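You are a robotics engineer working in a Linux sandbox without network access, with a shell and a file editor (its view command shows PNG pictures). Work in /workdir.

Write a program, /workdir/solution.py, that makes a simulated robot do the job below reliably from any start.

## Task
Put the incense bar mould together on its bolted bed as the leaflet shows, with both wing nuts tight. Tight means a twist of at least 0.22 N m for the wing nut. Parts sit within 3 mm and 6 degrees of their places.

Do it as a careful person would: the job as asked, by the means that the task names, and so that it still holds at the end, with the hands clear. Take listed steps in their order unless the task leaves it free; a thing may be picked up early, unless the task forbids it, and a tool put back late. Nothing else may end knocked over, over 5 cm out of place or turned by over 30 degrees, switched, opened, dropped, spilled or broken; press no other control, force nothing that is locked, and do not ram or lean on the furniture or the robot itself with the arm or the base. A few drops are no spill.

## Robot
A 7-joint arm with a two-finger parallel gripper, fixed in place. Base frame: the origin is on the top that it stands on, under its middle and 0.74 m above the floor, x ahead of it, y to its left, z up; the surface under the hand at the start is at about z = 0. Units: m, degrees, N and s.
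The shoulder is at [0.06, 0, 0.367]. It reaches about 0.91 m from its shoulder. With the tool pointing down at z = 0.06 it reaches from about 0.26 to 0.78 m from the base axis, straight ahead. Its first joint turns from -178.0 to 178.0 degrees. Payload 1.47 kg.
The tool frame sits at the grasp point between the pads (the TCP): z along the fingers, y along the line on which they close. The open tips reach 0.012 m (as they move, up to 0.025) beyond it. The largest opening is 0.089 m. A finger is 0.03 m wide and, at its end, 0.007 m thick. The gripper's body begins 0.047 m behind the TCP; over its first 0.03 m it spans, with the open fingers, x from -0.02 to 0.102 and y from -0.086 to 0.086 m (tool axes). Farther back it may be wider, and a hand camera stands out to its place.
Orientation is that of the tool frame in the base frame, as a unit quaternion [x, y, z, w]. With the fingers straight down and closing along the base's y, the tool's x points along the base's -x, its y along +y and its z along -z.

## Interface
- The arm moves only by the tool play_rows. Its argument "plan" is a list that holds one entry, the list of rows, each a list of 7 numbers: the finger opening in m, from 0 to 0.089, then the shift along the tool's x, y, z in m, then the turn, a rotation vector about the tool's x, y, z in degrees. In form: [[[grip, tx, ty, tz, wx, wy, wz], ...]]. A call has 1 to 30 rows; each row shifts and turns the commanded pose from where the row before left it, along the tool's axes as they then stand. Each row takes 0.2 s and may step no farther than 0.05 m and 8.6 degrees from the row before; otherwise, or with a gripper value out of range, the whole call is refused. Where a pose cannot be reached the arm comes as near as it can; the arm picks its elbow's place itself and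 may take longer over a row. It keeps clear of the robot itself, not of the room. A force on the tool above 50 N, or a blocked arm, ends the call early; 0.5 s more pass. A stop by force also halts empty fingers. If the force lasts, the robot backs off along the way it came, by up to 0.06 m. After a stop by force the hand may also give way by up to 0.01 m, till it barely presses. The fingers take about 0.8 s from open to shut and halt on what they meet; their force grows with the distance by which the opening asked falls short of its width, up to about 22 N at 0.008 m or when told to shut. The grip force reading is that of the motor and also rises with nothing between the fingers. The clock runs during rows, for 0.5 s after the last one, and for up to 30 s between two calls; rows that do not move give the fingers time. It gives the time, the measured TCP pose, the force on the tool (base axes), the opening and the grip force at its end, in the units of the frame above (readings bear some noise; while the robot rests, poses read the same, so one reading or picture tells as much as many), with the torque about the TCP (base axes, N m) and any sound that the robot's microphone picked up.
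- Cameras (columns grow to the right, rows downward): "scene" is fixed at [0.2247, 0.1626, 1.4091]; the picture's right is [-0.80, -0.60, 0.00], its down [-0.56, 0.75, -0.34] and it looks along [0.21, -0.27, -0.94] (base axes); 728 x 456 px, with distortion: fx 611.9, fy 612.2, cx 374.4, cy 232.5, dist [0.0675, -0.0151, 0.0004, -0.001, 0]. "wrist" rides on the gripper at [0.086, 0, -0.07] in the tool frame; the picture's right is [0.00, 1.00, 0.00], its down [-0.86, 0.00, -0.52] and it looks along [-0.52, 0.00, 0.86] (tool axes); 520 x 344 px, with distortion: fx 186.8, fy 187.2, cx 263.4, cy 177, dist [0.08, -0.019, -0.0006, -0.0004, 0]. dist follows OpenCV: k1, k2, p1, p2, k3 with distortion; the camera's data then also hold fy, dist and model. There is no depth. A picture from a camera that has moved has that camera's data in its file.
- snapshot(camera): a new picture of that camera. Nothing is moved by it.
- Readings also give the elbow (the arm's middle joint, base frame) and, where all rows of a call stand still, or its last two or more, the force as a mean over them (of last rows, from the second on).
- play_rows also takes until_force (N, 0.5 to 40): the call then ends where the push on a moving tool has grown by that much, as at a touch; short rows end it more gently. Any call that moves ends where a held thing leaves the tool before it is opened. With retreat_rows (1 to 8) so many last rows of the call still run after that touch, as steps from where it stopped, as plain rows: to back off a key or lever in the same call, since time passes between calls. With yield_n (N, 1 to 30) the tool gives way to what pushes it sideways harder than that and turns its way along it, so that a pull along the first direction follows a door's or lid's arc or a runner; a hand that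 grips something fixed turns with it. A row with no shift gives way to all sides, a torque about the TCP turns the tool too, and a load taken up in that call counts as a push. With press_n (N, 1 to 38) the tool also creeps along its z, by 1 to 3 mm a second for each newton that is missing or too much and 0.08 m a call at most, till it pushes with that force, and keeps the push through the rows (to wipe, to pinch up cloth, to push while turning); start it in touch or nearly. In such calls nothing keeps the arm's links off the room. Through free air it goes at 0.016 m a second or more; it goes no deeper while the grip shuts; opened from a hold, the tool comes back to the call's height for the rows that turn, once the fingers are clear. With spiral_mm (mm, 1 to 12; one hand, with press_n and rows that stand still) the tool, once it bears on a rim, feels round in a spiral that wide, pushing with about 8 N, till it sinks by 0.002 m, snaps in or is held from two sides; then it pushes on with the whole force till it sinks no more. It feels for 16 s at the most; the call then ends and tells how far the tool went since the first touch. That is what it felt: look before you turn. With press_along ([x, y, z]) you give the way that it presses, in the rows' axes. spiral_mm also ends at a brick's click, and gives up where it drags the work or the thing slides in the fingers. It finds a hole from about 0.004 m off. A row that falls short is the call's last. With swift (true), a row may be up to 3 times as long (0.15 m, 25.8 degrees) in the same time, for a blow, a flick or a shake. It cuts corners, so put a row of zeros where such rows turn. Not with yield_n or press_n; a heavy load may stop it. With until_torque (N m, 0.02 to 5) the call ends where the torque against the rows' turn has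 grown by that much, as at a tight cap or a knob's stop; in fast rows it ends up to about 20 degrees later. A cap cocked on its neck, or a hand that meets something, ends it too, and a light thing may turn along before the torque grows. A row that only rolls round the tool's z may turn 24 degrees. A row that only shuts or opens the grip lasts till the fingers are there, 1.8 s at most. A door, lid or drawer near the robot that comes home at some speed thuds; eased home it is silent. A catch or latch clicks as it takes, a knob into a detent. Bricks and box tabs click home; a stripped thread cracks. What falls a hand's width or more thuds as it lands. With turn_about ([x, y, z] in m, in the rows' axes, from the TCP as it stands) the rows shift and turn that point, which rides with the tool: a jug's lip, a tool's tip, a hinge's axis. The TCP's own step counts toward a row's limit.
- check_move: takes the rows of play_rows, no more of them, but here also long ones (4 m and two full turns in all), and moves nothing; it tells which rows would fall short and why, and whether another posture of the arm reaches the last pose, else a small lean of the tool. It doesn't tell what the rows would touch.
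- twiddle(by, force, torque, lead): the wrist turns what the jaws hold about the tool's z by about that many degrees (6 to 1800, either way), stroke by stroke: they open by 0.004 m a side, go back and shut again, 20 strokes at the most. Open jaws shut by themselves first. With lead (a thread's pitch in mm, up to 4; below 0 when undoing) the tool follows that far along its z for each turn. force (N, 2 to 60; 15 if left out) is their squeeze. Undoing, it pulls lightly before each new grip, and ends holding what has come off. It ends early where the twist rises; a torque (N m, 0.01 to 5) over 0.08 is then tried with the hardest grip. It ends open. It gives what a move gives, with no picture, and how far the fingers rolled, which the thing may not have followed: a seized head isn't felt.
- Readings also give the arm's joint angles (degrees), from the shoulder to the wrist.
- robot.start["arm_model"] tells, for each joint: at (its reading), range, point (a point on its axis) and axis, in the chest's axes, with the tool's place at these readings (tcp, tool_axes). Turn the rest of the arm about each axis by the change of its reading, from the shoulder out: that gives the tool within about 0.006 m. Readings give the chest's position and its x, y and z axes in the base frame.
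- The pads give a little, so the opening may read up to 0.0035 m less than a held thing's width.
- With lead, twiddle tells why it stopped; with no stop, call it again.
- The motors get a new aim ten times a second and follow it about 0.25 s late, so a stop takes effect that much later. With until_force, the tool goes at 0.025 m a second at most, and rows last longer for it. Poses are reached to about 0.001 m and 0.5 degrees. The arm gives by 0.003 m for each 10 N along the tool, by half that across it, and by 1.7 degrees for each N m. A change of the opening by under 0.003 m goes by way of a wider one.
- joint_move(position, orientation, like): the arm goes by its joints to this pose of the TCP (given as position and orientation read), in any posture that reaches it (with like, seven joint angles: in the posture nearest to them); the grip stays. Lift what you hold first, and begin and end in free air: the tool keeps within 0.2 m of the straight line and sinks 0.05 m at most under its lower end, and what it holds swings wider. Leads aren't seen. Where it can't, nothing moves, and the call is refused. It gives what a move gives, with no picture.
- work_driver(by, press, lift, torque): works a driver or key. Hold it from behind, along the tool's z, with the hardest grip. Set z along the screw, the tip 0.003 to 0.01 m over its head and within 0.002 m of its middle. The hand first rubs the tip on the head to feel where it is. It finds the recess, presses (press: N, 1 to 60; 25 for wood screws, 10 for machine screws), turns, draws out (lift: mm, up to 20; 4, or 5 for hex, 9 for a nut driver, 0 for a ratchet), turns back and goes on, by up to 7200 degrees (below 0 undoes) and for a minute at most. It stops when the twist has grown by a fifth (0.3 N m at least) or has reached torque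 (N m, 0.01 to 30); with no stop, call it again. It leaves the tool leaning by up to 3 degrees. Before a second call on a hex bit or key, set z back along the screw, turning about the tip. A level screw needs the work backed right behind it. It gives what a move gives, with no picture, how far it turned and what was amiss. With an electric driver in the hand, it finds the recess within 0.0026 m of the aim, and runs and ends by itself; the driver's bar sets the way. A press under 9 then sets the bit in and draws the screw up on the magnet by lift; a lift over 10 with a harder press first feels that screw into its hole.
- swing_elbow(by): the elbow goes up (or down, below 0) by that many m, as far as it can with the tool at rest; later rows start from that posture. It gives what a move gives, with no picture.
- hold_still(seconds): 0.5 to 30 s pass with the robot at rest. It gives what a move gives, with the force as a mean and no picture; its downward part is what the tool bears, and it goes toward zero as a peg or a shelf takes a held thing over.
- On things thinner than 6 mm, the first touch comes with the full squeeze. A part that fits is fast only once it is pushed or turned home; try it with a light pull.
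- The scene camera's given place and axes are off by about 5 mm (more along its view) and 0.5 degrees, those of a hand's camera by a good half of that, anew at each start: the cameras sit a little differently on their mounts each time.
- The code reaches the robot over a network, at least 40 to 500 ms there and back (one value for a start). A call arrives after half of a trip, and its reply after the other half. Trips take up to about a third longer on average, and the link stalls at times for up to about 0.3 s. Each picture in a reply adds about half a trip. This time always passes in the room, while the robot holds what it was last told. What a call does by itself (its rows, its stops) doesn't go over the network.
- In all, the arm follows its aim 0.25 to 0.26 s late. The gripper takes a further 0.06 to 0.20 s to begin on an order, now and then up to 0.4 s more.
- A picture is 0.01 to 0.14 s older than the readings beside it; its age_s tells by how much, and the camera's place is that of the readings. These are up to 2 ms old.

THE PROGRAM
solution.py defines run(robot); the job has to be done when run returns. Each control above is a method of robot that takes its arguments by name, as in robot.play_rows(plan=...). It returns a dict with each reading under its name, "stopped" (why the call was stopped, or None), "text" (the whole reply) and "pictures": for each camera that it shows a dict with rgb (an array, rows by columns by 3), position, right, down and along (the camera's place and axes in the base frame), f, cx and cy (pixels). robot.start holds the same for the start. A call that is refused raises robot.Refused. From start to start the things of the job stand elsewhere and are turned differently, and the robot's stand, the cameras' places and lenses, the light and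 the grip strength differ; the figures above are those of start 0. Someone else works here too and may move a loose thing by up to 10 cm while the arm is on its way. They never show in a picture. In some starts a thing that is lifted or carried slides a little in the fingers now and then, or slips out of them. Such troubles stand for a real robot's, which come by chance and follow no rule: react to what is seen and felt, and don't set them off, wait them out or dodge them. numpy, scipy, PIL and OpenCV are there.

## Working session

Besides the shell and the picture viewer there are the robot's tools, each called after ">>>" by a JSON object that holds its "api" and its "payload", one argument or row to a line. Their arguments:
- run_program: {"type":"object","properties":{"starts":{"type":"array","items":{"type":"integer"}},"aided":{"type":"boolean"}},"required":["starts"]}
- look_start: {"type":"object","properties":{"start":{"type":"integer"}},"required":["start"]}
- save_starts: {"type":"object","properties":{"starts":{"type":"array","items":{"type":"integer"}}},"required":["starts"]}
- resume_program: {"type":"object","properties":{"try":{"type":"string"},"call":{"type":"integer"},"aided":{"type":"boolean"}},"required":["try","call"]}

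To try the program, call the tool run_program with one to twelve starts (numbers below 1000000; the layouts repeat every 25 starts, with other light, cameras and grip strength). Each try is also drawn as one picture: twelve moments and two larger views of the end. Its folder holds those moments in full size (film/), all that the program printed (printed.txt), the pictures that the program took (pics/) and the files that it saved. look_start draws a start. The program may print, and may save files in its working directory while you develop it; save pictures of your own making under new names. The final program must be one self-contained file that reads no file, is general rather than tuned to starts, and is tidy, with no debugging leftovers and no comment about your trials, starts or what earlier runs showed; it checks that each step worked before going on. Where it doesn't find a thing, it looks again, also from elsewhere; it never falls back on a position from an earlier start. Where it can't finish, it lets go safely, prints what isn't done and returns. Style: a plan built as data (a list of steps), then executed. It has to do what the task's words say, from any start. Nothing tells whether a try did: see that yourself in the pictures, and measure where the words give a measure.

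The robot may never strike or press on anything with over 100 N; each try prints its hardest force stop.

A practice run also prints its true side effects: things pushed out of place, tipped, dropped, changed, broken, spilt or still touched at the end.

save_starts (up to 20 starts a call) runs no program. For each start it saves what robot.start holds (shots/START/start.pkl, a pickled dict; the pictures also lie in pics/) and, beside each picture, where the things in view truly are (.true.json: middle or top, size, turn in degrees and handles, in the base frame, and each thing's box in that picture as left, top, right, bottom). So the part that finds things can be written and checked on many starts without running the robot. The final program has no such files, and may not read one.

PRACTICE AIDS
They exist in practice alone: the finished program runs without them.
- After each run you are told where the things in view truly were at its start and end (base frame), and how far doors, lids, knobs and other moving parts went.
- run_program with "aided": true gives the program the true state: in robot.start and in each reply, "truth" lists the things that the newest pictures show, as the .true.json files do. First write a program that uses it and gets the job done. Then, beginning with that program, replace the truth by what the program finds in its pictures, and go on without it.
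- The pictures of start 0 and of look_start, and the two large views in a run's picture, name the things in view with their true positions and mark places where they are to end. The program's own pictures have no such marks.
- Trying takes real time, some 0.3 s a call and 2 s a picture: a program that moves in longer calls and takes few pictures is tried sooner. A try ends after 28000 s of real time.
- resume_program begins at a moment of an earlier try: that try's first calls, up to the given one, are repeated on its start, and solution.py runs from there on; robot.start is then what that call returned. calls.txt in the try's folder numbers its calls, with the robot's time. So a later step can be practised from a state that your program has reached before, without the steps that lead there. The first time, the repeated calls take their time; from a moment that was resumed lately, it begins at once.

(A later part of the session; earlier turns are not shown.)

```bash
cd /workdir && cat src/d_fit.py src/e_bed.py src/e_locate.py
```

```text
# ---------------------------------------------------------------- fitting shapes to pictures

ON_TABLE = np.array([10 * MM, 10 * MM, 0.05 * MM, 1e-4, 1e-4, 0.2])
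IN_HAND = np.array([1.8 * MM, 0.7 * MM, 2.0 * MM, 0.005, 0.017, 0.008])
IN_SEAT = np.array([3 * MM, 3 * MM, 2 * MM, 0.03, 0.03, 0.03])
ANYHOW = np.array([5 * MM, 5 * MM, 5 * MM, 0.15, 0.1, 0.1])


@dataclass
class Fit:
    pose: np.ndarray
    match: float        # share of the edges in view that show where they should
    seen: float         # share of the edges that were in view
    stray: float = 0    # how far the pose is from the first guess, in spreads


def likeness(colours, paint, slack=1.0):
    """1 for this paint, or a brighter or purer shade of it; towards 0 for darker shades and other hues."""
    paint = np.asarray(paint)
    light, full = colours.sum(axis=-1, keepdims=True) + 1, paint.sum(axis=-1, keepdims=True) + 1
    hue, tint = colours / light - 1 / 3, paint / full - 1 / 3
    purity = (hue * tint).sum(axis=-1, keepdims=True) / ((tint * tint).sum(axis=-1, keepdims=True) + 1e-9)
    darker = np.minimum(np.log(light / full), 0)[..., 0] / 0.3
    stray = np.linalg.norm(hue - np.clip(purity, 1, 1.5) * tint, axis=-1) / 0.055
    return 1 / (1 + (darker ** 2 + stray ** 2) / slack ** 2)


def colours_at(view, pixels):
    return sample(view.raw, pixels) * view.lens.gain


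def lit(shape, T):
    """Which rim points belong to faces that look up."""
    return T[..., 2, :3] @ shape.normals.T > 0.6


def in_sight(view, shape, T, screens=()):
    """Which lit rim points the picture shows; screens are (pose, boxes) of things that may hide them."""
    points = apply(T, shape.rim)
    facing = ((apply(inv(T), view.camera[:3, 3]) - shape.rim) * shape.normals).sum(axis=1) > 0
    shown = lit(shape, T) & facing & view.in_frame(view.project(points), 3) & ~view.hidden(points)
    for place, solids in [(T, shape.solids + np.array([[0.3], [-0.3]]) * MM), *screens]:
        shown &= ~blocked(solids, apply(inv(place), view.camera[:3, 3]), apply(inv(place), points))
    return shown


def rim_pixels(view, shape, T, shown):
    """Pixels of these rim points, and the unit vectors that point from them into the face."""
    points = apply(T, shape.rim[shown])
    pixels = view.project(points)
    along = view.project(points + 0.2 * MM * shape.tangents[shown] @ T[:3, :3].T) - pixels
    along /= np.linalg.norm(along, axis=1, keepdims=True) + 1e-9
    return pixels, np.c_[along[:, 1], -along[:, 0]]


def find_edges(view, shape, T, shown, reach):
    """For each rim point: the nearby edge pixel with the part's paint inside, its normal, and its clearness."""
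    pixels, normals = rim_pixels(view, shape, T, shown)
    steps = np.arange(-reach - 2, reach + 2.01, 0.5)
    colours = colours_at(view, pixels[:, None] + normals[:, None] * steps[:, None])
    inside, outside = colours[:, 5:-1], colours[:, 1:-5]
    slack = np.interp(distance(T, view.camera), [0.15, 0.33], [2.4, 1.4])   # near the hand, parts lie in its shadow
    slope = np.linalg.norm(colours[:, 3:-1] - colours[:, 1:-3], axis=2)
    crest = (slope[:, 1:-1] >= slope[:, :-2]) & (slope[:, 1:-1] > slope[:, 2:])
    merit = crest * likeness(inside, shape.paint, slack) ** 2 * (1 - likeness(outside, inside))
    best = (merit * np.exp(-0.3 * (steps[3:-3] / reach) ** 2)).argmax(axis=1)
    each = np.arange(len(pixels))
    offset = steps[3:-3][best] + 0.5 * vertex(*(slope[each, best + k] for k in range(3)))
    return pixels + normals * offset[:, None], normals, np.clip(merit[each, best] / 0.12, 0, 1)


def fit(shape, T, views, spread=ON_TABLE, reach=4.0, screens=(), pivot=np.zeros(3), start=np.zeros(6)):
    """Refines the pose T; spread is how far each of its six freedoms may be off, in its own axes at the pivot.

    A seventh freedom is by how many pixels blur makes the whole outline swell or shrink.
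    """
    v, match, seen = np.r_[start / spread, 0], 0.0, 0.0
    spread, there, back = np.r_[spread, 0.4], T @ pose(pivot), pose(-pivot)
    for reach in (reach, max(reach / 2, 1.5), 1.5, 1.5):
        P = there @ motion(v * spread) @ back
        sights = [(view, in_sight(view, shape, P, screens)) for view in views]
        sights = [(view, shown) for view, shown in sights if shown.sum() >= 8]
        if not sights:
            return Fit(T, 0.0, 0.0)
        edges, normals, clear = map(np.concatenate, zip(*(find_edges(view, shape, P, shown, reach)
                                                         for view, shown in sights)))

        def gaps(v):
            points = apply(there @ motion(v * spread) @ back, shape.rim)
            pixels = np.vstack([view.project(points[shown]) for view, shown in sights])
            return ((pixels - edges) * normals).sum(axis=1) - v[6] * spread[6]

        for _ in range(3):
            gap = gaps(v)
            slopes = np.column_stack([(gaps(v + 1e-3 * e) - gap) / 1e-3 for e in np.eye(7)])
            weight = clear / (1 + (gap / (0.35 * reach)) ** 2)
            v -= np.linalg.solve(slopes.T * weight @ slopes + np.eye(7), slopes.T * weight @ gap + v)
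        share = np.concatenate([shape.weight[shown] for _, shown in sights])
        match = np.average(clear * (abs(gaps(v)) < 0.9), weights=share)
        seen = np.average(np.any([shown for _, shown in sights], axis=0), weights=shape.weight * lit(shape, P))
    return Fit(there @ motion(v * spread) @ back, match, seen, np.linalg.norm(v[:6]))


def best_of(shape, poses, view, screens=()):
    """Of these poses, the one whose rim has most of the part's paint inside and least outside."""
    poses = np.array(poses)
    shown = in_sight(view, shape, poses[0], screens)
    if not shown.any():
        return poses[0]
    step = 1.3 * distance(poses[0], view.camera) / view.focus[0] * shape.inward[shown]
    turns, shifts = poses[:, :3, :3].transpose(0, 2, 1), poses[:, None, :3, 3]
    inside, outside = (likeness(colours_at(view, view.project(points @ turns + shifts)), shape.paint)
                       for points in (shape.rim[shown] + step, shape.rim[shown] - step))
    return poses[((inside - outside) @ shape.weight[shown]).argmax()]


def along(T, reach, pitch):
    """T, and poses beside it along its x."""
    return [T] + [T @ pose((x, 0, 0)) for x in np.arange(-reach, reach + 1e-6, pitch)]


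def fit_held(shape, T, view):
    """Fits a part that was gripped at the pose T, and may since have sunk or swung between the pads."""
    pads = apply(inv(T) @ view.hand, (0, 0, 18 * MM))
    spread = IN_HAND * [1, 1, 1, 1, 1 + min(abs(pads[0]), 0.03) / 0.015, 1]
    fits = [fit(shape, T, [view], spread, 4, pivot=pads, start=(0, 0, sunk * MM, 0, np.radians(swung), 0))
            for sunk in (0, -4) for swung in (0, 3.5, -3.5, 7, -7, 11, -11)]
    return max(fits, key=lambda found: found.match - 0.02 * found.stray)


def spots_on_level(shape, view, level, count):
    """The likeliest places for this shape standing at this height, from a plan view of the picture."""
    pitch = max(2 * MM, shape.size[0] / 90)
    upper = lit(shape, pose())
    heights, counts = np.unique(shape.rim[upper, 2], return_counts=True)
    main = upper & (abs(shape.rim[:, 2] - heights[counts.argmax()]) < 4 * MM)
    middle = view.on_plane([[view.centre[0], 0.42 * view.size[1]]], level + heights[counts.argmax()])[0]
    axis = np.arange(-0.9 * view.camera[2, 3] - shape.size[0] / 4, 0.9 * view.camera[2, 3] + shape.size[0] / 4, pitch)
    grid = middle + np.stack([*np.meshgrid(axis, axis), np.zeros((len(axis),) * 2)], -1)
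    pixels = view.project(grid)
    plan = (likeness(colours_at(view, pixels), shape.paint) * view.in_frame(pixels, 0)).astype(np.float32)
    radius = int(np.linalg.norm(shape.rim[main, :2], axis=1).max() / pitch) + 3
    top, turn = np.zeros_like(plan), np.zeros_like(plan)
    for yaw in np.arange(0, shape.period, min(12.0, np.degrees(1.8 / radius))):
        stencil = np.zeros((2 * radius + 1,) * 2, np.float32)
        for side in (1, -1):
            cells = apply(pose(yaw=yaw), shape.rim[main] / pitch + side * 1.1 * shape.inward[main]) + radius
            np.add.at(stencil, tuple(np.round(cells[:, 1::-1]).astype(int).T), side / main.sum())
        score = cv2.filter2D(plan, -1, stencil, borderType=cv2.BORDER_CONSTANT)
        turn[score > top] = yaw
        top = np.maximum(top, score)
    for _ in range(count):
        row, column = np.unravel_index(top.argmax(), top.shape)
        if top[row, column] < 0.12:
            return
        spot = pose((*grid[row, column, :2], level), turn[row, column])
        top[(abs(apply(inv(spot), grid)[..., :2]) < shape.size[:2] / 2 + 6 * MM).all(axis=-1)] = 0
        yield spot


def detect(shape, view, count):
    """Fits of this shape wherever the picture seems to show one."""
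    fits = []
    for level in shape.levels:
        for T in spots_on_level(shape, view, level * MM, count):
            T = best_of(shape, [T @ pose(yaw=yaw) for yaw in range(0, shape.period, 12)], view)
            found = fit(shape, T, [view], reach=3)
            if found.match > 0.5:
                fits.append(fit(shape, best_of(shape, along(found.pose, 0.03, 1.5 * MM), view), [view], reach=2))
    return fits


# ---------------------------------------------------------------- finding the bed

def spot_image(view, radius):
    """How much brighter than its surroundings a white spot of this radius (px) is."""
    white = view.rgb.min(axis=2)
    around = cv2.GaussianBlur(white, (0, 0), 1.6 * radius)
    return (cv2.GaussianBlur(white, (0, 0), 0.7 * radius) - around) / (around + 10)


def spot_bed(view):
    """The bare bed's rough pose, from its four white bolt heads on plain grey, or None."""
    spots = spot_image(view, max(1.5, BOLT_RADIUS * view.focus[0] / view.camera[2, 3]))
    white = cv2.GaussianBlur(view.rgb.min(axis=2), (0, 0), 0.8) + 5
    plate = np.array([(x, y, 12) for x in range(-80, 81, 8) for y in range(-64, 65, 8)]) * MM
    rings = BOLTS[:, None] + circle(0, 0, 12, 0) * MM
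    places = view.on_plane(peaks(spots, 5, 0.03)[:500], BOLTS[0, 2])
    apart = np.linalg.norm(places[:, None] - places[None], axis=2)
    best, best_score = None, 1.12
    for i, j in zip(*np.nonzero(np.triu(abs(apart - 2 * np.hypot(*BOLTS[0, :2])) < 7 * MM))):
        across = places[j] - places[i]
        for side in (1, -1):
            yaw = np.arctan2(across[1], across[0]) + side * np.arctan2(BOLTS[0, 1], BOLTS[0, 0])
            bed = pose((places[i] + places[j]) * [0.5, 0.5, 0], np.degrees(yaw))
            heads = view.project(apply(bed, BOLTS))
            if view.in_frame(heads, 4).all() and sample(spots, heads).min() > 0.02:
                around = np.percentile(sample(white, view.project(apply(bed, rings))), 85, axis=1)
                score = (sample(white, heads) / around).min()
                dark, light = np.percentile(sample(white, view.project(apply(bed, plate))), [12, 88])
                if score > best_score and light < 1.7 * dark:
                    best, best_score = bed, score
    if best is not None and best[:2, 0] @ (best[:2, 3] - SHOULDER[:2]) < 0:
        best = best @ pose(yaw=180)
    return best


def find_spot(view, point, radius, reach):
    """The pixel of the white spot within reach (px) of where this point should show, or None."""
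    pixel = view.project(point)
    if not view.in_frame(pixel, reach + 2) or view.hidden(point[None])[0]:
        return None
    size = max(1.0, radius * view.focus[0] / np.linalg.norm(point - view.camera[:3, 3]))
    corner = np.round(pixel).astype(int) - reach
    window = spot_image(view, size)[corner[1]:corner[1] + 2 * reach + 1, corner[0]:corner[0] + 2 * reach + 1]
    row, column = np.unravel_index(window.argmax(), window.shape)
    if min(row, column) == 0 or max(row, column) == 2 * reach or window[row, column] < 0.025:
        return None
    return corner + [column + vertex(*window[row, column - 1:column + 2]),
                     row + vertex(*window[row - 1:row + 2, column])]


def calibrate(views, bed, lens):
    """Fits the bed's pose and the camera mount's error together; gives the pose and the misfit (px)."""
    bolts = [(point, BOLT_RADIUS, 0.4) for point in BOLTS]
    pins = [(point, 1.5 * MM, 1.0) for point in PIN_TIPS]
    spread = np.r_[[3 * MM] * 3, [0.006] * 3, 0.02, 0.02, 0.7 * MM, 0.1]
    guess = np.zeros(10)

    def placed(v):
        lens.error = motion(v[:6])
        return bed @ pose(v[6:9], np.degrees(v[9]))

    for marks, reach in ((bolts, 11), (bolts + pins, 4), (bolts + pins, 3)):
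        T = placed(guess)
        seen = [(view, point, weight, find_spot(view, apply(T, point), radius, reach))
                for view in views for point, radius, weight in marks]
        seen = [entry for entry in seen if entry[3] is not None]
        if len(seen) < 2 * len(views):
            return bed, np.inf

        def misfit(v):
            T = placed(v)
            gaps = [weight * (view.project(apply(T, point)) - pixel) for view, point, weight, pixel in seen]
            return np.r_[np.concatenate(gaps), 0.15 * v / spread]

        result = least_squares(misfit, guess, loss="soft_l1", f_scale=0.15, x_scale=spread)
        guess = result.x
    return placed(guess), np.percentile(abs(result.fun[:-10]), 75)


def locate(shape, views, point, bench):
    fits = [found for view in views for found in detect(shape, view, STOCK[shape] + 2) if found.match > 0.6]
    fits = [fit(shape, found.pose, views, ANYHOW, 3, bench.screens(found.pose)) for found in fits if bench.is_new(shape, found.pose)]
    return [found for found in fits if found.match > 0.7]
```

```bash
cd /workdir && cat src/f_arm.py src/g_bench.py
```

```text
# ---------------------------------------------------------------- the arm

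def wrist_state(hand):
    """For a hand pose with the elbow up: the shoulder-to-wrist distance, and the last joint's angle."""
    flange = hand[:3, 3] - 0.247 * hand[:3, 2] - SHOULDER
    outward = flange * [1, 1, 0]
    outward = outward - (outward @ hand[:3, 2]) * hand[:3, 2]
    outward /= np.linalg.norm(outward)
    roll = np.degrees(np.arctan2(-outward @ hand[:3, 1], outward @ hand[:3, 0]))
    return np.linalg.norm(flange - 0.076 * outward), roll


def strain(hand):
    """0 for a pose that the arm reaches with ease, growing towards its limits and infinite beyond."""
    span, roll = wrist_state(hand)
    if not 0.148 < span < 0.642 or abs(roll) > 163:
        return np.inf
    return 60 * max(0.18 - span, span - 0.60, 0) + max(abs(roll) - 120, 0) / 20


def gaze(target, height, yaw, lean=0.0):
    """The hand pose from which the camera, at this height, shows the target clear of the fingers."""
    hand = hand_pose((0, 0, 0), yaw, lean)
    ray = hand[:3, :3] @ [-0.3, 0, 1]
    hand[:3, 3] = target + ray * (height - target[2]) / ray[2] - (hand @ MOUNT)[:3, 3]
    return hand


def overhead(target, height):
    """A gaze with the camera's side away from the robot, leaning as the distance needs."""
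    radius = np.linalg.norm(target[:2] - SHOULDER[:2])
    return gaze(target, height, azimuth(pose(target)), np.interp(radius, [0.15, 0.35, 0.55, 0.8], [-5, 15, 20, 38]))


def azimuth(T):
    return np.degrees(np.arctan2(T[1, 3] - SHOULDER[1], T[0, 3] - SHOULDER[0]))


def polar(hand):
    """A hand pose as seen from the shoulder: radius, azimuth, height, yaw, and its lean as a rotation vector."""
    local = pose(yaw=-azimuth(hand)) @ hand
    lean = swing(-UP, local[:3, 2])
    radius = np.linalg.norm(hand[:2, 3] - SHOULDER[:2])
    return np.r_[radius, azimuth(hand), hand[2, 3], yaw_of(turn(-lean) @ local), lean]


def sweep(A, B, fineness=1):
    """Poses from A to B round the shoulder, turning the way that the last joint's range allows."""
    def cartesian(v):
        turned = motion(np.r_[v[0], 0, v[2], v[4:]]) @ hand_pose((0, 0, 0), v[3])
        return pose(SHOULDER * [1, 1, 0], v[1]) @ turned

    a, b = polar(A), polar(B)
    change = abs(b - a)
    length = np.linalg.norm([change[0], max(a[0], b[0]) * np.radians(change[1]), change[2]])
    leaning = np.linalg.norm(change[4:]) + np.radians(change[1]) * max(np.linalg.norm(a[4:]), np.linalg.norm(b[4:]))
    angle = abs(b[1] + b[3] - a[1] - a[3]) + np.degrees(leaning)
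    count = fineness * int(np.ceil(max(length / 0.035, angle / 7.5, 1)))
    return [cartesian(a + (b - a) * k / count) for k in range(1, count + 1)]


def line(A, B, step=0.03, angle=8.0):
    """Poses on the straight way from A to B."""
    v = as_motion(inv(A) @ B)
    count = int(np.ceil(max(np.linalg.norm(v[:3]) / step, np.degrees(np.linalg.norm(v[3:])) / angle, 1)))
    return [A @ motion(v * k / count) for k in range(1, count + 1)]


class Arm:
    """Moves the hand through absolute poses, and keeps the newest readings."""

    def __init__(self, robot):
        self.robot = robot
        self.lens = Lens()
        self.grip = WIDEST
        self.holding = 0.0      # the width of what the fingers carry
        self.bias = np.zeros(3)
        self.looks = 0
        self.read(robot.start)

    def read(self, reply):
        self.reply = reply
        self.hand = np.eye(4)
        self.hand[:3, :3] = Rotation.from_quat(reply["orientation"]).as_matrix()
        self.hand[:3, 3] = reply["position"] + self.bias
        self.opening = reply["width"]
        self.force, self.torque = np.array(reply["ft_force"]), np.array(reply["ft_torque"])
        return reply.get("stopped")

    def call(self, control, **arguments):
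        try:
            return getattr(self.robot, control)(**arguments)
        except self.robot.Refused as refusal:
            raise Setback(f"the robot refused a move ({refusal})") from refusal

    def play(self, rows, **options):
        """Plays rows of steps with the present grip; gives the reason if they were stopped."""
        for first in range(0, len(rows), 30):
            plan = [[self.grip, *map(float, row)] for row in rows[first:first + 30]]
            stopped = self.read(self.call("play_rows", plan=[plan], **options))
            if self.holding and self.opening < max(self.holding - 4 * MM, 1.5 * MM):
                raise Setback("the part has slipped in the fingers or out of them")
            if stopped:
                return stopped
        return None

    def follow(self, poses, rest=0, **options):
        steps = [as_motion(inv(a) @ b) for a, b in zip([self.hand] + poses, poses)]
        rows = [np.r_[v[:3], np.degrees(v[3:])] for v in steps] + [np.zeros(6)] * rest
        return self.play(rows, **options)

    def move(self, goal, step=0.03, **options):
        return self.follow(line(self.hand, goal, step), **options)

    def lift(self, dz, step=0.02, **options):
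        return self.move(raised(self.hand, dz), step, **options)

    def settle(self, goal, point=(0, 0, 0)):
        """Brings a point of the hand level over its goal. The arm stops on a grid, so it goes by whole steps."""
        for _ in range(4):
            angles = np.degrees(as_motion(inv(self.hand) @ goal)[3:])
            angles = np.where(abs(angles) > 0.33, np.round(angles * 2) / 2, 0)
            aim = self.hand @ turn(np.radians(angles))
            shift = (apply(goal, point) - apply(aim, point)) / MM
            shift = np.where(abs(shift) > [0.6, 0.6, 1.2], np.round(shift), 0)
            if not angles.any() and not shift.any():
                return
            if self.move(pose(shift * MM) @ aim, step=0.01, rest=1):
                raise Setback("the hand met something")

    def set_grip(self, opening):
        self.grip, self.holding = float(np.clip(opening, 0.0, WIDEST)), 0.0
        self.play([np.zeros(6)] * 2)

    def unfold(self, goal):
        """Goes to goal by the joints, into the posture with the elbow up."""
        like = [azimuth(goal), 0.0, 0.0, 125.0, 0.0, 45.0, wrist_state(goal)[1]]
        self.read(self.call("joint_move", position=goal[:3, 3].tolist(), like=[float(q) for q in like],
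                            orientation=Rotation.from_matrix(goal[:3, :3]).as_quat().tolist()))

    def look(self):
        """A new picture. Its camera data also tell the hand's pose more finely than the readings."""
        view = View(self.call("snapshot", camera="wrist")["pictures"]["wrist"], self.lens, self.opening)
        self.looks += 1
        self.bias += (view.hand[:3, 3] - self.reply["position"] - self.bias) / min(self.looks, 8)
        self.hand = view.hand.copy()
        return view


# ---------------------------------------------------------------- the bench

STOCK = {LINER: 1, COMB: 2, WALL: 4, RAMMER: 3, BAR: 1, NUT: 2}
STATIONS = [(0, 0), (-0.25, 0), (0.28, 0), (-0.25, -0.14), (0, -0.14), (0.33, -0.14), (0.3, 0.15), (0, 0.15), (-0.2, 0.1)]
SURE = 0.8
CELL = 4 * MM
PLAN_VIEW = np.stack(np.meshgrid(np.arange(-0.6, 1.2, CELL), np.arange(-1.0, 1.0, CELL), 0.0, indexing="ij"), -1)[:, :, 0]


def cells(points):
    """The indices of these points in a plan view of the table."""
    index = np.round((points[..., :2] - PLAN_VIEW[0, 0, :2]) / CELL).astype(int)
    return tuple(np.moveaxis(np.clip(index, 0, np.array(PLAN_VIEW.shape[:2]) - 1), -1, 0))


@dataclass(eq=False)
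class Part:
    shape: Shape
    pose: np.ndarray
    views: list = field(default_factory=list)   # if it lies anyhow: the pictures that tell how
    seat: np.ndarray = None     # its seat, once it is in it
    held: np.ndarray = None     # its pose in the hand, while it is held
    gripped: np.ndarray = None  # the same, when the fingers shut


def overlap(shape, A, B):
    """Whether two parts of this shape would share some room."""
    return depth_in(shape.solids, apply(inv(A) @ B, shape.skin)).min() < 0.5 * MM


def gaps(solids, T, clouds):
    """The gaps between boxes at the pose T and the table, and then each of these clouds of points."""
    tips = corners(solids)
    low, high = tips.min(axis=0) - 0.01, tips.max(axis=0) + 0.01
    found = [apply(T, tips)[:, 2].min()]
    for points in clouds:
        points = (points - T[:3, 3]) @ T[:3, :3]
        points = points[((points > low) & (points < high)).all(axis=1)]
        if len(points):
            found.append(depth_in(solids, points).min())
    return np.array(found)


def clear_of_stand(hand, body):
    """The hand's pose, moved outwards until these points of it can rise past the stand's plate."""
    for shift in np.arange(0, 0.16, 0.01):
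        moved = pose(pose(yaw=azimuth(hand))[:3, 0] * shift) @ hand
        points = apply(moved, body)
        if not ((points > STAND[0, 0] - [0.004, 0.004, 1]) & (points < STAND[0, 1] + 0.004)).all(axis=1).any():
            break
    return moved


class Bench:
    """What is known of the bed and the things around it, and the way through them."""

    def __init__(self, arm):
        self.arm = arm
        self.bed = None
        self.parts = []
        self.lost = []          # parts that are no longer where they were
        self.racked = []        # the poses in which walls and rammers stood in their rack
        self.bare = np.zeros(PLAN_VIEW.shape[:2], bool)
        self.fixtures = {}
        self.fix("stand", pose(), STAND, 10 * MM)

    def fix(self, name, T, solids, pitch=4 * MM):
        self.fixtures[name] = (T, solids, apply(T, skin(solids, pitch)))

    def things(self, skip=None):
        """(pose, boxes, points on their surface) of all that is known to stand on the table."""
        parts = [(part.pose, part.shape.solids, apply(part.pose, part.shape.skin))
                 for part in self.parts if part is not skip]
        return [*self.fixtures.values(), *parts]

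    def clouds(self, T, skip=None, radius=0.3):
        """The surface points of each thing, as far as they are near this pose."""
        near = [points[np.linalg.norm(points - T[:3, 3], axis=1) < radius] for *_, points in self.things(skip)]
        return [points for points in near if len(points)]

    def screens(self, T, skip=None):
        """The things that may hide a part at this pose."""
        near = [other for other in self.parts if other is not skip and distance(other.pose, T) < 0.2]
        return [(self.bed, POSTS)] + [(other.pose, other.shape.solids) for other in near]

    def relief(self, skip=None):
        """A plan view of how high things stand."""
        points = np.vstack([points for *_, points in self.things(skip)])
        heights = np.zeros(PLAN_VIEW.shape[:2], np.float32)
        np.maximum.at(heights, cells(points), points[:, 2])
        return heights

    def loose(self, shape):
        return [part for part in self.parts if part.shape is shape and part.seat is None]

    def lose(self, part):
        self.parts.remove(part)
        self.lost.append(part)

    # moving about

    def travel(self, goal, load=None, down=True):
        """Takes the hand to the goal, or over it, as low as the things on the way allow."""
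        arm = self.arm
        body = skin(hand_solids(max(arm.grip, arm.opening)), 10 * MM)
        if load:
            body = np.vstack([body, apply(load.held, load.shape.skin)])
        disc = cv2.getStructuringElement(cv2.MORPH_ELLIPSE, (9, 9))
        roof = np.maximum(cv2.dilate(self.relief(load), disc), 22 * MM) + 13 * MM
        first, last = clear_of_stand(arm.hand, body), clear_of_stand(goal, body)
        way = [first] + sweep(first, last, 3)
        planned = np.array([T[2, 3] for T in way])
        need = planned + [(roof[cells(points)] - points[:, 2]).max() for points in (apply(T, body) for T in way)]
        need = ndimage.maximum_filter1d(need, 9)
        ends = [0, -1] if load else slice(None)
        need[ends] = np.maximum(need, planned)[ends]
        heights = np.minimum(np.maximum.accumulate(need), np.maximum.accumulate(need[::-1])[::-1])
        way = [raised(T, dz) for T, dz in zip(way, heights - planned)][::3]
        stops = [first] * 2 * bool(distance(arm.hand, first)) + way[:1] * 2 * bool(distance(first, way[0])) + way[1:]
        if not down or distance(way[-1], goal) < 1 * MM:
            goal = way[-1]
        else:
            stops += [way[-1]] + [last] * 2 * bool(distance(last, goal)) + [goal]
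        poses = [T for a, b in zip([arm.hand] + stops, stops) for T in line(a, b, 0.03 if a[2, 3] != b[2, 3] else 0.04)]
        stopped = arm.follow(poses, rest=1)
        if not stopped and distance(arm.hand, goal) > 6 * MM:
            stopped = arm.move(goal, rest=1)
        if stopped or down and (distance(arm.hand, goal) > 6 * MM or angle_between(arm.hand, goal) > 3):
            raise Setback(f"the hand did not get there ({stopped or 'out of reach'})")

    def view_of(self, point, height=0.40):
        self.travel(overhead(point, height), down=False)
        return self.arm.look()

    # finding things

    def find_bed(self):
        """Looks round from high up until two pictures agree on the bed; gives the pictures."""
        arm = self.arm
        arm.lift(max(0.38 - arm.hand[2, 3], 0))
        rounds = itertools.product((0.41, 0.55, 0.3), (-20, 35, -45, 60, 10, -80, 95))
        for count, (radius, bearing) in enumerate(rounds):
            goal = overhead(apply(pose(SHOULDER * [1, 1, 0], bearing), (radius, 0, 0)), 0.48)
            if count == 0:
                arm.unfold(goal)
            arm.follow(sweep(arm.hand, goal), rest=1)
            first = arm.look()
            guess = spot_bed(first)
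            if guess is not None:
                arm.follow(sweep(arm.hand, overhead(guess[:3, 3], 0.41)), rest=1)
                second = arm.look()
                self.bed = spot_bed(second)
                if self.bed is not None and distance(self.bed, guess) < 0.02:
                    return [first, second]
        raise Setback("the bed is not to be seen")

    def take_stock(self):
        """Finds the bed, the leaflet and the parts, and calibrates the camera on the bed."""
        arm, lens = self.arm, self.arm.lens
        views = self.find_bed()
        table = apply(self.bed, [(x * MM, y * MM, 0) for x in range(-200, 200, 10) for y in range(-200, 200, 10)])
        lens.gain = 100 / np.median(sample(views[1].raw, views[1].project(table)), axis=0)
        views += [self.view_of(apply(self.bed, (x, y, 0))) for x, y in STATIONS[1:3]]
        self.bed, _ = calibrate(views, self.bed, lens)
        leaflets = [found for view in views for found in detect(LEAFLET, view, 2) if found.seen > 0.3]
        if leaflets:
            leaflet = max(leaflets, key=lambda found: found.match)
            self.fix("leaflet", leaflet.pose, LEAFLET.solids + np.array([[-8], [8]]) * MM, 11 * MM)
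        close = []
        for bearing, height in ((130, 0.26), (45, 0.22), (-45, 0.3), (-130, 0.24)):
            self.travel(gaze(self.bed[:3, 3], height, azimuth(self.bed) + bearing), down=False)
            close.append(arm.look())
        self.bed, misfit = calibrate(views + close, self.bed, lens)
        if misfit > 0.6:
            raise Setback("the pictures do not agree on the bed")
        self.fix("plate", self.bed, PLATE)
        self.fix("posts", self.bed, POSTS)
        for view in views + close:
            colours, pixels = colours_at(view, view.project(PLAN_VIEW)), view.project(PLAN_VIEW)
            grey = (np.ptp(colours, axis=2) < 14) & (abs(colours.mean(axis=2) - 100) < 30)
            self.bare |= grey & view.in_frame(pixels, 35)
        for shape in STOCK:
            self.gather(shape, views[1:])

    def is_new(self, shape, T):
        """Whether a part at this pose would be on the bench, and none of those that are known."""
        known = [part for part in self.parts if part.shape is shape]
        x, y, _ = apply(inv(self.bed), T[:3, 3])
        return (len(known) < STOCK[shape] and -0.44 < x < 0.55 and abs(y) < 0.4
                and not any(overlap(shape, part.pose, T) for part in known))

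    def gather(self, shape, views):
        """Adds the upright parts of this shape that the pictures show, and what they stand on."""
        fits = [found for view in views for found in detect(shape, view, STOCK[shape] + 2)]
        for found in sorted(fits, key=lambda found: -found.match - 0.2 * found.seen):
            if found.match > SURE and found.seen > 0.6 and self.is_new(shape, found.pose):
                self.parts.append(Part(shape, found.pose))
                if found.pose[2, 3] > 4 * MM and shape is LINER:
                    self.fix("rest", found.pose, REST)
                elif found.pose[2, 3] > 4 * MM:
                    self.racked.append(found.pose)
                    x, y, _ = apply(inv(self.racked[0]), [T[:3, 3] for T in self.racked]).T
                    floor = self.racked[0] @ pose((np.median(x), 0, -8 * MM))
                    self.fix("rack", floor, rack_solids(y.min() / MM - 19, y.max() / MM + 19))

    def look_round(self, point):
        """Pictures of this place from three sides."""
        frame = pose(point * [1, 1, 0], azimuth(pose(point)))
        return [self.view_of(apply(frame, (x, y, 0)), 0.3) for x, y in ((0.03, 0.12), (-0.1, 0), (0.03, -0.12))]

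    def recover(self, shape, point):
        """Looks for a part that lies anyhow near this place; tells whether one was found."""
        views = self.look_round(point)
        fits = [found for found in locate(shape, views, point, self) if self.is_new(shape, found.pose)]
        if fits:
            found = max(fits, key=lambda found: found.match)
            self.parts.append(Part(shape, found.pose, views))
        return bool(fits)

    def search(self, shape):
        """Finds the parts that were lost; then looks from one place after another until one of this shape is known."""
        while self.lost:
            part = self.lost[-1]
            for x, y in ((0, 0), (0.12, 0), (0, 0.12), (-0.12, 0), (0, -0.12)):
                if self.recover(part.shape, part.pose[:3, 3] + (x, y, 0)):
                    break
            self.lost.remove(part)
        for anyhow, (x, y) in itertools.product((False, True), STATIONS):
            if self.loose(shape):
                return
            point = apply(self.bed, (x, y, 0))
            self.recover(shape, point) if anyhow else self.gather(shape, [self.view_of(point)])
        if not self.loose(shape):
            raise Setback(f"no {shape.name} is to be seen")
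```

```bash
cd /workdir && cat src/h_grasp.py src/i_work.py
```

```text
# ---------------------------------------------------------------- ways to hold a part

STEEPEST = 62           # degrees by which the fingers may lean when they take or put down a part


@dataclass
class Grasp:
    hand: np.ndarray    # the hand's pose in the part's frame
    width: float
    spare: float        # how much wider the fingers open on their way
    cost: float


def lean_of(hand):
    return 180 - tilt_of(hand)


def seating_grasps(shape):
    """The ways to hold a part from above, as it is held on its way into its seat; the plainest first."""
    ways = []
    for lean, (rank, offset), (depth, tips), flip in itertools.product(
            (0, 15, -15, 30, -30, 45), enumerate(shape.offsets), enumerate(shape.tips), (0, 180)):
        dip = 15 * np.sin(np.radians(lean))
        hand = hand_pose(np.array([offset + dip, 0, tips + abs(dip)]) * MM, 0, lean)
        ways.append(Grasp(pose(yaw=flip) @ backed(hand, tip_depth(shape.width * MM)),
                          shape.width * MM, shape.spare * MM, abs(lean) / 12 + 0.3 * rank + depth))
    return sorted(ways, key=lambda way: way.cost)


def pinches(shape, low, high, axis):
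    """The ways to hold a block of a part between its two faces across this axis."""
    width = high[axis] - low[axis]
    spans = [np.arange(a + 0.5 * MM, b, 1 * MM) for a, b in zip(low, high)]
    spans[axis] = (low[axis] + high[axis]) / 2
    face = np.stack(np.meshgrid(*spans), -1).reshape(-1, 3)
    for side, angle in itertools.product((1, -1), np.radians(np.arange(0, 360, 15))):
        y = side * np.eye(3)[axis]
        z = np.roll([0, np.cos(angle), np.sin(angle)], axis)
        frame = pose(np.where(y == 0, shape.middle, spans[axis]))
        frame[:3, :3] = np.column_stack([np.cross(y, z), y, z])
        yield frame, width, apply(inv(frame), face)


def any_grasps(part):
    """All ways to hold a part as it lies; those that grip most of it, nearest its middle, cost least."""
    shape = part.shape
    for (low, high), axis in itertools.product(shape.blocks, range(3)):
        if high[axis] - low[axis] > WIDEST - 0.012:
            continue
        for frame, width, face in pinches(shape, low, high, axis):
            lean = lean_of(part.pose @ frame)
            for offset in np.array([0, 6, -6, 12, -12, 20, -20, 30, -30, 45, -45, 62, -62]) * MM if lean < STEEPEST else ():
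                strip = face[abs(face[:, 0] - offset) < 15 * MM]
                for bite in np.array([22, 16, 11, 7, 4.5, 2.5]) * MM if len(strip) else ():
                    depth = strip[:, 2].min() + bite
                    touch = strip[strip[:, 2] < depth]
                    if len(touch) >= 25 and bite < np.ptp(strip[:, 2]) + 5 * MM:
                        hand = frame @ pose((offset, 0, depth - tip_depth(width)))
                        cost = (lean / 35) ** 2 + abs(touch[:, 0].mean()) / 0.02 + 100 / len(touch) + 5 * MM / bite
                        yield Grasp(hand, width, 12 * MM, cost)
                        yield Grasp(hand, width, 6 * MM, cost + 2)


def can_topple(shape, grasp):
    """Whether this is a wall held by its two long edges, near its middle."""
    return shape is WALL and abs(grasp.hand[1, 2]) > 0.99 and abs(grasp.hand[0, 3]) < 8 * MM and grasp.width > 0.02


def attitude(shape, held):
    """How best to put down a part that is held like this: the cost, and its pose over the table's origin.

    It is stood upright, or nearly so, if the hand can lean that far; else it is laid on its side.
    """
    wrist = -held[2, :3]
    ways = [(np.inf, None)]
    for up, cost, lax in ((UP, 0, shape.lax), (-UP, 0 if shape.reversible else 20, shape.lax),
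                          ((0, 1, 0), 10, 0), ((0, -1, 0), 10, 0)):
        towards = swing(up, wrist)
        lean = np.degrees(np.linalg.norm(towards))
        eased = np.clip(lean - 45, 0, lax)
        if lean - eased < STEEPEST:
            T = turn(swing(apply(turn(towards * eased / max(lean, 1e-9)), up), UP + [1e-6, 0, 0]))
            lowest = apply(T, corners(shape.solids))[:, 2].min()
            fall = max(lowest - apply(T @ inv(held), corners(hand_solids(0.03)))[:, 2].min() + 1 * MM, 0)
            shift = np.r_[-apply(T, shape.middle)[:2], fall - lowest]
            ways.append((cost + ((lean - eased) / 35) ** 2 + eased / 10 + fall / (1.5 * MM), pose(shift) @ T))
    return min(ways, key=lambda way: way[0])


# ---------------------------------------------------------------- taking parts and putting them down

class Handler:
    """Takes parts from wherever they lie, and stands them on free places."""

    def __init__(self, arm, bench):
        self.arm, self.bench = arm, bench
        self.failed = []        # hand poses that did not work out

    def effort(self, hand, grasp, clouds):
        """How awkward it is to have the hand at this pose, and to go there and away again."""
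        cost = max(strain(hand), strain(backed(hand, 0.06))) if lean_of(hand) < STEEPEST else np.inf
        wide = grasp.width + grasp.spare
        for opening, T in ((wide, hand), (grasp.width, hand), (wide, backed(hand, 0.03)), (grasp.width, raised(hand, 0.02))):
            if cost < np.inf:
                room = gaps(hand_solids(opening), T, clouds) / MM
                cost += (np.maximum(7 - room, 0) ** 2).sum() / 25 if room.min() > 0.9 else np.inf
        return cost + 6 * sum(distance(hand, T) < 0.012 and angle_between(hand, T) < 12 for T in self.failed)

    def check_place(self, part):
        """Fits a lying part anew with a new picture; forgets it if it is no longer there."""
        shape, view, screens = part.shape, self.arm.look(), self.bench.screens(part.pose, part)
        if part.views:
            part.views.append(view)
            guess = fit(shape, part.pose, part.views, ANYHOW, 4, screens).pose
            found = fit(shape, guess, [view], ANYHOW / 10, 2, screens)
        else:
            guess = best_of(shape, along(part.pose, 6 * MM, 1 * MM), view, screens)
            found = fit(shape, guess, [view], ON_TABLE, 5, screens)
        if found.match < 0.5 and (found.seen > 0.25 or not part.views):
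            self.bench.lose(part)
            raise Setback(f"the {shape.name} is not where it was")
        part.pose = found.pose

    def take(self, part, grasp):
        arm, shape = self.arm, part.shape
        points = apply(inv(grasp.hand), shape.skin)
        over = tip_depth(grasp.width) - points[abs(points[:, 0]) < 20 * MM, 2].min() + 5 * MM
        arm.grip = grasp.width + grasp.spare
        self.failed.append(part.pose @ grasp.hand)
        self.bench.travel(backed(part.pose @ grasp.hand, over + 0.04))
        self.check_place(part)
        arm.move(backed(part.pose @ grasp.hand, over), step=0.015, rest=1)
        self.check_place(part)
        goal = part.pose @ grasp.hand
        arm.settle(backed(goal, over))
        arm.move(backed(arm.hand, -(inv(arm.hand) @ goal)[2, 3]), step=3 * MM, until_force=5)
        if (inv(arm.hand) @ goal)[2, 3] > 3 * MM:
            raise Setback(f"the fingers met something beside the {shape.name}")
        arm.settle(goal)
        arm.set_grip(0)
        if not -3.6 * MM < arm.opening - grasp.width < 1.5 * MM or arm.opening < 1.5 * MM:
            self.bench.lose(part)
            raise Setback(f"the fingers missed the {shape.name}")
        self.failed.pop()
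        off = as_motion(inv(arm.hand) @ part.pose @ grasp.hand)
        part.held = part.gripped = motion(off * [1, 0, 1, 0, 1, 0]) @ inv(grasp.hand)
        arm.holding = arm.opening
        if arm.lift(0.018, step=0.005, until_force=15):
            self.failed.append(goal)
            self.let_go(part, grasp.spare)
            self.bench.lose(part)
            raise Setback(f"the {shape.name} is stuck")

    def let_go(self, part, spare):
        part.pose, part.held = self.arm.hand @ part.held, None
        self.arm.set_grip(self.arm.opening + spare)

    def free_place(self, part):
        """A pose of the hand in which it can put the held part down on bare table."""
        arm, bench = self.arm, self.bench
        _, lying = attitude(part.shape, part.held)
        room = ndimage.distance_transform_edt(bench.bare & (bench.relief(part) == 0)) * CELL
        places = []
        for x, y, yaw in itertools.product(np.arange(-0.3, 0.4, 0.025), np.arange(-0.25, 0.25, 0.025), range(0, 360, 20)):
            spot = apply(bench.bed, (x, y, 0)) * [1, 1, 0]
            if room[cells(spot)] > 0.025:
                T = pose(spot, yaw) @ lying
                hand = T @ inv(part.held)
                (radius, *_, spin, sideways, _, _), free = polar(hand), room[cells(apply(T, part.shape.skin))].min()
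                places.append((distance(hand, arm.hand) / 0.15 + abs(spin - polar(arm.hand)[3]) / 120 + 4 * abs(sideways)
                               + 20 * max(0.33 - radius, radius - 0.65, 0) + (max(0.05 - free, 0) / 0.012) ** 2
                               + strain(hand), hand))
        grasp, best, least = Grasp(inv(part.held), arm.opening, 12 * MM, 0), None, np.inf
        for cost, hand in sorted(places, key=lambda place: place[0]):
            if cost >= least:
                break
            cost += self.effort(raised(hand, 3 * MM), grasp, bench.clouds(hand, part))
            if cost < least:
                best, least = hand, cost
        if best is None:
            raise Setback("there is no free place on the table")
        return best

    def put_down(self, part):
        """Stands the held part on a free place, as upright as its grasp allows, and looks at it anew."""
        arm, hand = self.arm, self.free_place(part)
        self.failed.append(hand)
        self.bench.travel(raised(hand, 0.025), part)
        self.failed.pop()
        arm.lift(hand[2, 3] - arm.hand[2, 3] - 0.5 * MM, step=2 * MM, until_force=4)
        self.let_go(part, 3 * MM)
        arm.set_grip(arm.opening + 10 * MM)
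        self.bench.lose(part)
        arm.move(backed(arm.hand, 0.06), step=0.01)

    def topple(self, part):
        """Turns a wall that is held by its long edges over between the fingers, so that they hold its faces.

        With the fingers pointing a little upwards and opened a little, it tips onto the lower pad.
        """
        arm, bench = self.arm, self.bench
        relief, ways = bench.relief(part), []
        for bearing, side in itertools.product(range(-50, 51, 10), (1, -1)):
            hand = pose(SHOULDER * [1, 1, 0], azimuth(bench.bed) + bearing) @ pose((0.42, 0, 0.23), roll=180 + side * 112)
            below = relief[cells(apply(hand, skin(boxes((-110, 110, -60, 60, -330, 60)), 0.01)))]
            ways.append((below.max() + 5 * below.mean() + 0.1 * distance(hand, arm.hand) + abs(bearing) / 2000, hand))
        bench.travel(min(ways, key=lambda way: way[0])[1], part, down=False)
        x, _, inner = apply(part.held, WALL.middle) - [0, 0, WALL.size[1] / 2]
        arm.set_grip(WALL.size[2] + 6 * MM)
        arm.play([np.zeros(6)] * 3)
        arm.set_grip(0)
        part.held = part.gripped = pose((x, 0, inner + tip_depth(WALL.size[1]) - tip_depth(WALL.size[2])), roll=180)
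        arm.holding = WALL.size[1]
        if not 1.5 * MM < arm.opening < 7 * MM:
            raise Setback("the wall did not turn over")

    def relay(self, parts):
        """Moves one of these parts to a free place, on its way to standing upright there."""
        best, least = None, np.inf
        for part in parts:
            clouds, own = self.bench.clouds(part.pose, part), [apply(part.pose, part.shape.skin)]
            for grasp in sorted(any_grasps(part), key=lambda grasp: grasp.cost):
                if grasp.cost >= least:
                    break
                hand = part.pose @ grasp.hand
                if strain(hand) == np.inf or gaps(hand_solids(grasp.width + 3 * MM), hand, own).min() < 0.6 * MM:
                    continue
                cost = grasp.cost + (2 if can_topple(part.shape, grasp) else attitude(part.shape, inv(grasp.hand))[0])
                cost += self.effort(hand, grasp, clouds) if cost < least else 0
                if cost < least:
                    best, least = (part, grasp), cost
        if best is None:
            raise Setback(f"there is no way to take the {parts[0].shape.name}")
        part, grasp = best
        self.take(part, grasp)
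        if can_topple(part.shape, grasp):
            self.topple(part)
        self.put_down(part)

    def regroup(self):
        """After a setback: puts down what is still in the hand, and draws the open fingers back."""
        arm = self.arm
        for part in [part for part in self.bench.parts if part.held is not None]:
            arm.set_grip(0)
            if arm.opening > 1.5 * MM:
                arm.holding = arm.opening
                self.put_down(part)
                return
            part.pose, part.held = arm.hand @ part.held, None
            self.bench.lose(part)
        if arm.grip == 0 and arm.opening > 1.5 * MM:
            arm.set_grip(arm.opening + 6 * MM)
        arm.move(backed(arm.hand, 0.04), step=0.01, until_force=15)


# ---------------------------------------------------------------- fitting parts

PITCH = 1.25 * MM
THREAD = 8.3 * MM       # how far a nut runs down its stud
TWIST = 0.55            # N m; the reading includes some friction, so it is well over what counts as tight
NUDGES = [(0, 0), (1, 0), (-1, 0), (0, 1), (0, -1), (2, 0), (-2, 0)]


def sits(T, seat):
    return distance(T, seat) < 2.8 * MM and angle_between(T, seat) < 4


class Fitter(Handler):
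    """Puts parts in their seats."""

    def choose(self, parts, seats, grasps):
        """The best (part, grasp, seat, drop): drop is how far over the seat the fingers have to let go."""
        best, least = None, np.inf
        for part in parts:
            here, there = self.bench.clouds(part.pose, part), self.bench.clouds(seats[0], part)
            for grasp in grasps:
                hand = part.pose @ grasp.hand
                cost = grasp.cost + tilt_of(part.pose) / 12
                cost += self.effort(hand, grasp, here) if cost < least else 0
                for seat in seats if cost < least else ():
                    for drop in np.arange(0, 0.62 * part.shape.entry, 2) * MM:
                        total = cost + drop / (3 * MM) + self.effort(raised(seat @ grasp.hand, drop), grasp, there)
                        if total < least:
                            best, least = (part, grasp, seat, drop), total
                        if total < np.inf:
                            break
        return best

    def fetch(self, shape, seats, grasps):
        """Takes a part so that it can go into one of these seats; gives what choose gives, or None if one sits there.

        Parts that have fallen come first, since they may lie in the way of others.
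        """
        for _ in range(5):
            self.bench.search(shape)
            loose = self.bench.loose(shape)
            for part, seat in itertools.product(loose, seats):
                if sits(part.pose, seat):
                    part.seat = seat
                    return None
            parts = [part for part in loose if part.views] or loose
            choice = self.choose(parts, seats, grasps)
            if choice:
                self.take(*choice[:2])
                return choice
            self.relay(parts)
        raise Setback(f"the {shape.name} does not come to stand upright")

    def check_hold(self, part):
        """Fits the held part anew, since it may have slid in the fingers."""
        view = self.arm.look()
        part.held = inv(view.hand) @ fit_held(part.shape, view.hand @ part.gripped, view).pose

    def lowest(self, part, seat):
        """How far the held part's lowest point is over its seat."""
        return apply(self.arm.hand @ part.held, corners(part.shape.solids))[:, 2].min() - seat[2, 3]

    def enter(self, part, aim):
        """Brings the part over its pins, slots or studs and a little way into them; tells whether it went in.

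        Between the combs one end goes in first, is pushed home lengthwise, and then the other end follows.
        """
        arm, shape = self.arm, part.shape
        rear = -np.sign(part.held[0, 0])
        end = np.array([rear * shape.size[0] / 2, 0, 0]) * shape.slotted
        start = raised(aim, (shape.entry + 3) * MM)
        if shape.slotted:
            start = start @ pose(end - [rear * 2.5 * MM, 0, 0], pitch=rear * 5) @ pose(-end)
        arm.move(start @ inv(part.held), step=0.01, rest=1)
        self.check_hold(part)
        arm.settle(start @ inv(part.held), apply(part.held, end))
        arm.lift((shape.entry - 6) * MM - self.lowest(part, aim), step=1 * MM, until_force=3 if shape.slotted else 5)
        if self.lowest(part, aim) > (shape.entry - 4) * MM:
            return False
        if not shape.slotted:
            return True
        level = raised(aim, self.lowest(part, aim))
        for shift, pitch, guard in ((1.2, 5, {"until_force": 5}), (0.6, 0, {"until_torque": 0.15})):
            goal = level @ pose(end + [rear * shift * MM, 0, 0], pitch=rear * pitch) @ pose(-end) @ inv(part.held)
            arm.follow(line(arm.hand, goal, 1 * MM, 0.5), **guard)
        return tilt_of(arm.hand @ part.held) < 1.2

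    def lower(self, part, seat, drop, free):
        """Feels the part down to its seat, giving way to what pushes it aside; tells whether it got there."""
        arm = self.arm
        for _ in range(8):
            left, push = self.lowest(part, seat) - drop + 0.7 * MM, arm.force - free
            if left < 1.2 * MM or push[2] > 10:
                break
            side = np.where(abs(push[:2]) > 3, np.sign(push[:2]), 0) * MM
            arm.move(pose((*side, -min(left, 9 * MM))) @ arm.hand, step=3 * MM, until_force=5)
            if self.lowest(part, seat) - drop + 0.7 * MM > left - 1 * MM:
                break
        return self.lowest(part, seat) < drop + 3 * MM

    def insert(self, part, seat, drop):
        arm, shape = self.arm, part.shape
        self.bench.travel(raised(seat, shape.entry * MM + 0.016) @ inv(part.held), part)
        self.check_hold(part)
        free = arm.force
        for nudge in NUDGES:
            if self.enter(part, seat @ pose(np.r_[nudge, 0] * MM)) and self.lower(part, seat, drop, free):
                return
            arm.lift((shape.entry + 4) * MM - self.lowest(part, seat), step=0.01)
        raise Setback(f"the {shape.name} does not go in")

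    def check_seat(self, part, seat):
        """Looks at the part from two heights, and makes sure that it sits in its seat."""
        views = []
        for rise in (0.025, 0.05):
            self.arm.lift(rise, step=0.0125, rest=1)
            views.append(self.arm.look())
        found = fit(part.shape, seat, views, IN_SEAT, screens=self.bench.screens(seat, part))
        if found.match < 0.5 or not sits(found.pose, seat):
            self.bench.lose(part)
            raise Setback(f"the {part.shape.name} does not sit in its place")
        part.pose, part.seat = found.pose, seat

    def fit_part(self, shape, seat):
        seats = [self.bench.bed @ seat @ pose(yaw=yaw) for yaw in range(0, 360, shape.period)]
        choice = self.fetch(shape, seats, seating_grasps(shape))
        if choice:
            part, grasp, seat, drop = choice
            self.insert(part, seat, drop)
            if shape is COMB:   # to the outer end of its play, which leaves most room for the walls
                self.arm.move(pose(-1.3 * MM * seat[:3, 1]) @ self.arm.hand, step=0.5 * MM, until_force=5)
            self.let_go(part, grasp.spare)
            self.check_seat(part, seat)

    # wing nuts

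    def start_nut(self, part, seat):
        """Sets the held nut on its stud and starts the thread; a light pull tells that it has caught."""
        arm = self.arm
        for nudge in NUDGES:
            aim = raised(seat @ pose(np.r_[nudge, 0] * MM), (NUT.entry + 6) * MM) @ inv(part.held)
            self.bench.travel(aim, part)
            arm.settle(aim, part.held[:3, 3])
            arm.lift(-12 * MM, step=2 * MM, until_force=4)
            arm.play([[0, 0, 0, 0, 0, 15]] * 12, press_n=5)
            if arm.lift(5 * MM, step=1 * MM, until_force=5):
                return
        raise Setback("the wing nut does not catch its thread")

    def regrip(self, start):
        """Opens the fingers wider than the wings, turns back to this pose and shuts them again."""
        arm = self.arm
        arm.grip, arm.holding = 0.05, 0.0
        angle = wrap(yaw_of(inv(arm.hand) @ start) + 200) - 200
        arm.follow([arm.hand] + [start @ pose(yaw=-angle * k / 8) for k in range(7, -1, -1)], rest=1)
        if distance(arm.hand, start) > 1.2 * MM:
            arm.settle(start)
        arm.set_grip(0)
        if not 1 * MM < arm.opening < 7 * MM:
            raise Setback("the fingers missed the wings")

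    def half_turn(self, start, step):
        """Turns the hand clockwise from this pose, following the thread; tells whether the twist stopped it."""
        angles = np.arange(step, 180.1, step)
        return self.arm.follow([start @ pose((0, 0, PITCH * angle / 360), angle) for angle in angles], until_torque=0.15)

    def tighten(self):
        """Turns on by small steps; tells whether the twist has reached its mark."""
        arm = self.arm
        for count in range(14):
            arm.play([[0, 0, 0, 0, 0, 4], np.zeros(6), np.zeros(6)])
            if arm.torque[2] > TWIST:
                return True
            if count >= 2 and arm.torque[2] < 0.12:
                break
        return False

    def fit_nut(self, shape, seat):
        arm = self.arm
        seat = self.bench.bed @ seat
        seat = pose(seat[:3, 3], azimuth(seat) + 90)
        grasps = [grasp for grasp in seating_grasps(shape) if grasp.cost == 0]
        part, grasp, seat, _ = self.fetch(shape, [raised(seat, THREAD)], grasps)
        seat = raised(seat, -THREAD)
        if wrist_state(seat @ grasp.hand)[1] > 0:
            seat = seat @ pose(yaw=180)
        self.start_nut(part, seat)
        part.seat, part.held, part.pose = seat, None, seat
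        for stroke in range(1, 18):
            height = max(THREAD - PITCH * stroke / 2, 0)
            start = raised(seat, height) @ grasp.hand
            self.regrip(start)
            if self.half_turn(start, 22.5 if height > 2 * MM else 12) and self.tighten():
                break
        else:
            raise Setback("the wing nut does not come tight")
        seat = pose(seat[:3, 3], yaw_of(arm.hand))
        arm.set_grip(0.03)
        self.check_seat(part, seat)


# ---------------------------------------------------------------- the job

@dataclass
class Step:
    title: str
    action: callable
    arguments: tuple = ()


def seat_at(x, y, z, yaw=0):
    """A pose on the bed, whose origin is under its middle and whose x runs along it."""
    return pose(np.array([x, y, z]) * MM, yaw)


PLAN = [Step("find the bed and the parts", lambda fitter: fitter.bench.take_stock()),
        Step("liner", Fitter.fit_part, (LINER, seat_at(0, 0, 12))),
        Step("first end comb", Fitter.fit_part, (COMB, seat_at(95, 0, 18, 90))),
        Step("second end comb", Fitter.fit_part, (COMB, seat_at(-95, 0, 18, -90))),
        *[Step(f"wall {k}", Fitter.fit_part, (WALL, seat_at(0, y, 18))) for k, y in enumerate((-9, 9, -27, 27), 1)],
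        *[Step(f"rammer {k}", Fitter.fit_part, (RAMMER, seat_at(0, y, 18))) for k, y in enumerate((-18, 18, 0), 1)],
        Step("press bar", Fitter.fit_part, (BAR, seat_at(0, 0, 75.7, 90))),
        Step("first wing nut", Fitter.fit_nut, (NUT, seat_at(0, 56, 87.7))),
        Step("second wing nut", Fitter.fit_nut, (NUT, seat_at(0, -56, 87.7)))]
ATTEMPTS = 8


def carry_out(fitter, step):
    """Tries a step, and again after each setback; tells whether it got done."""
    for attempt in range(ATTEMPTS):
        try:
            if attempt:
                fitter.regroup()
            step.action(fitter, *step.arguments)
            return True
        except Setback as setback:
            print(f"{step.title}: {setback}")
    return False
```

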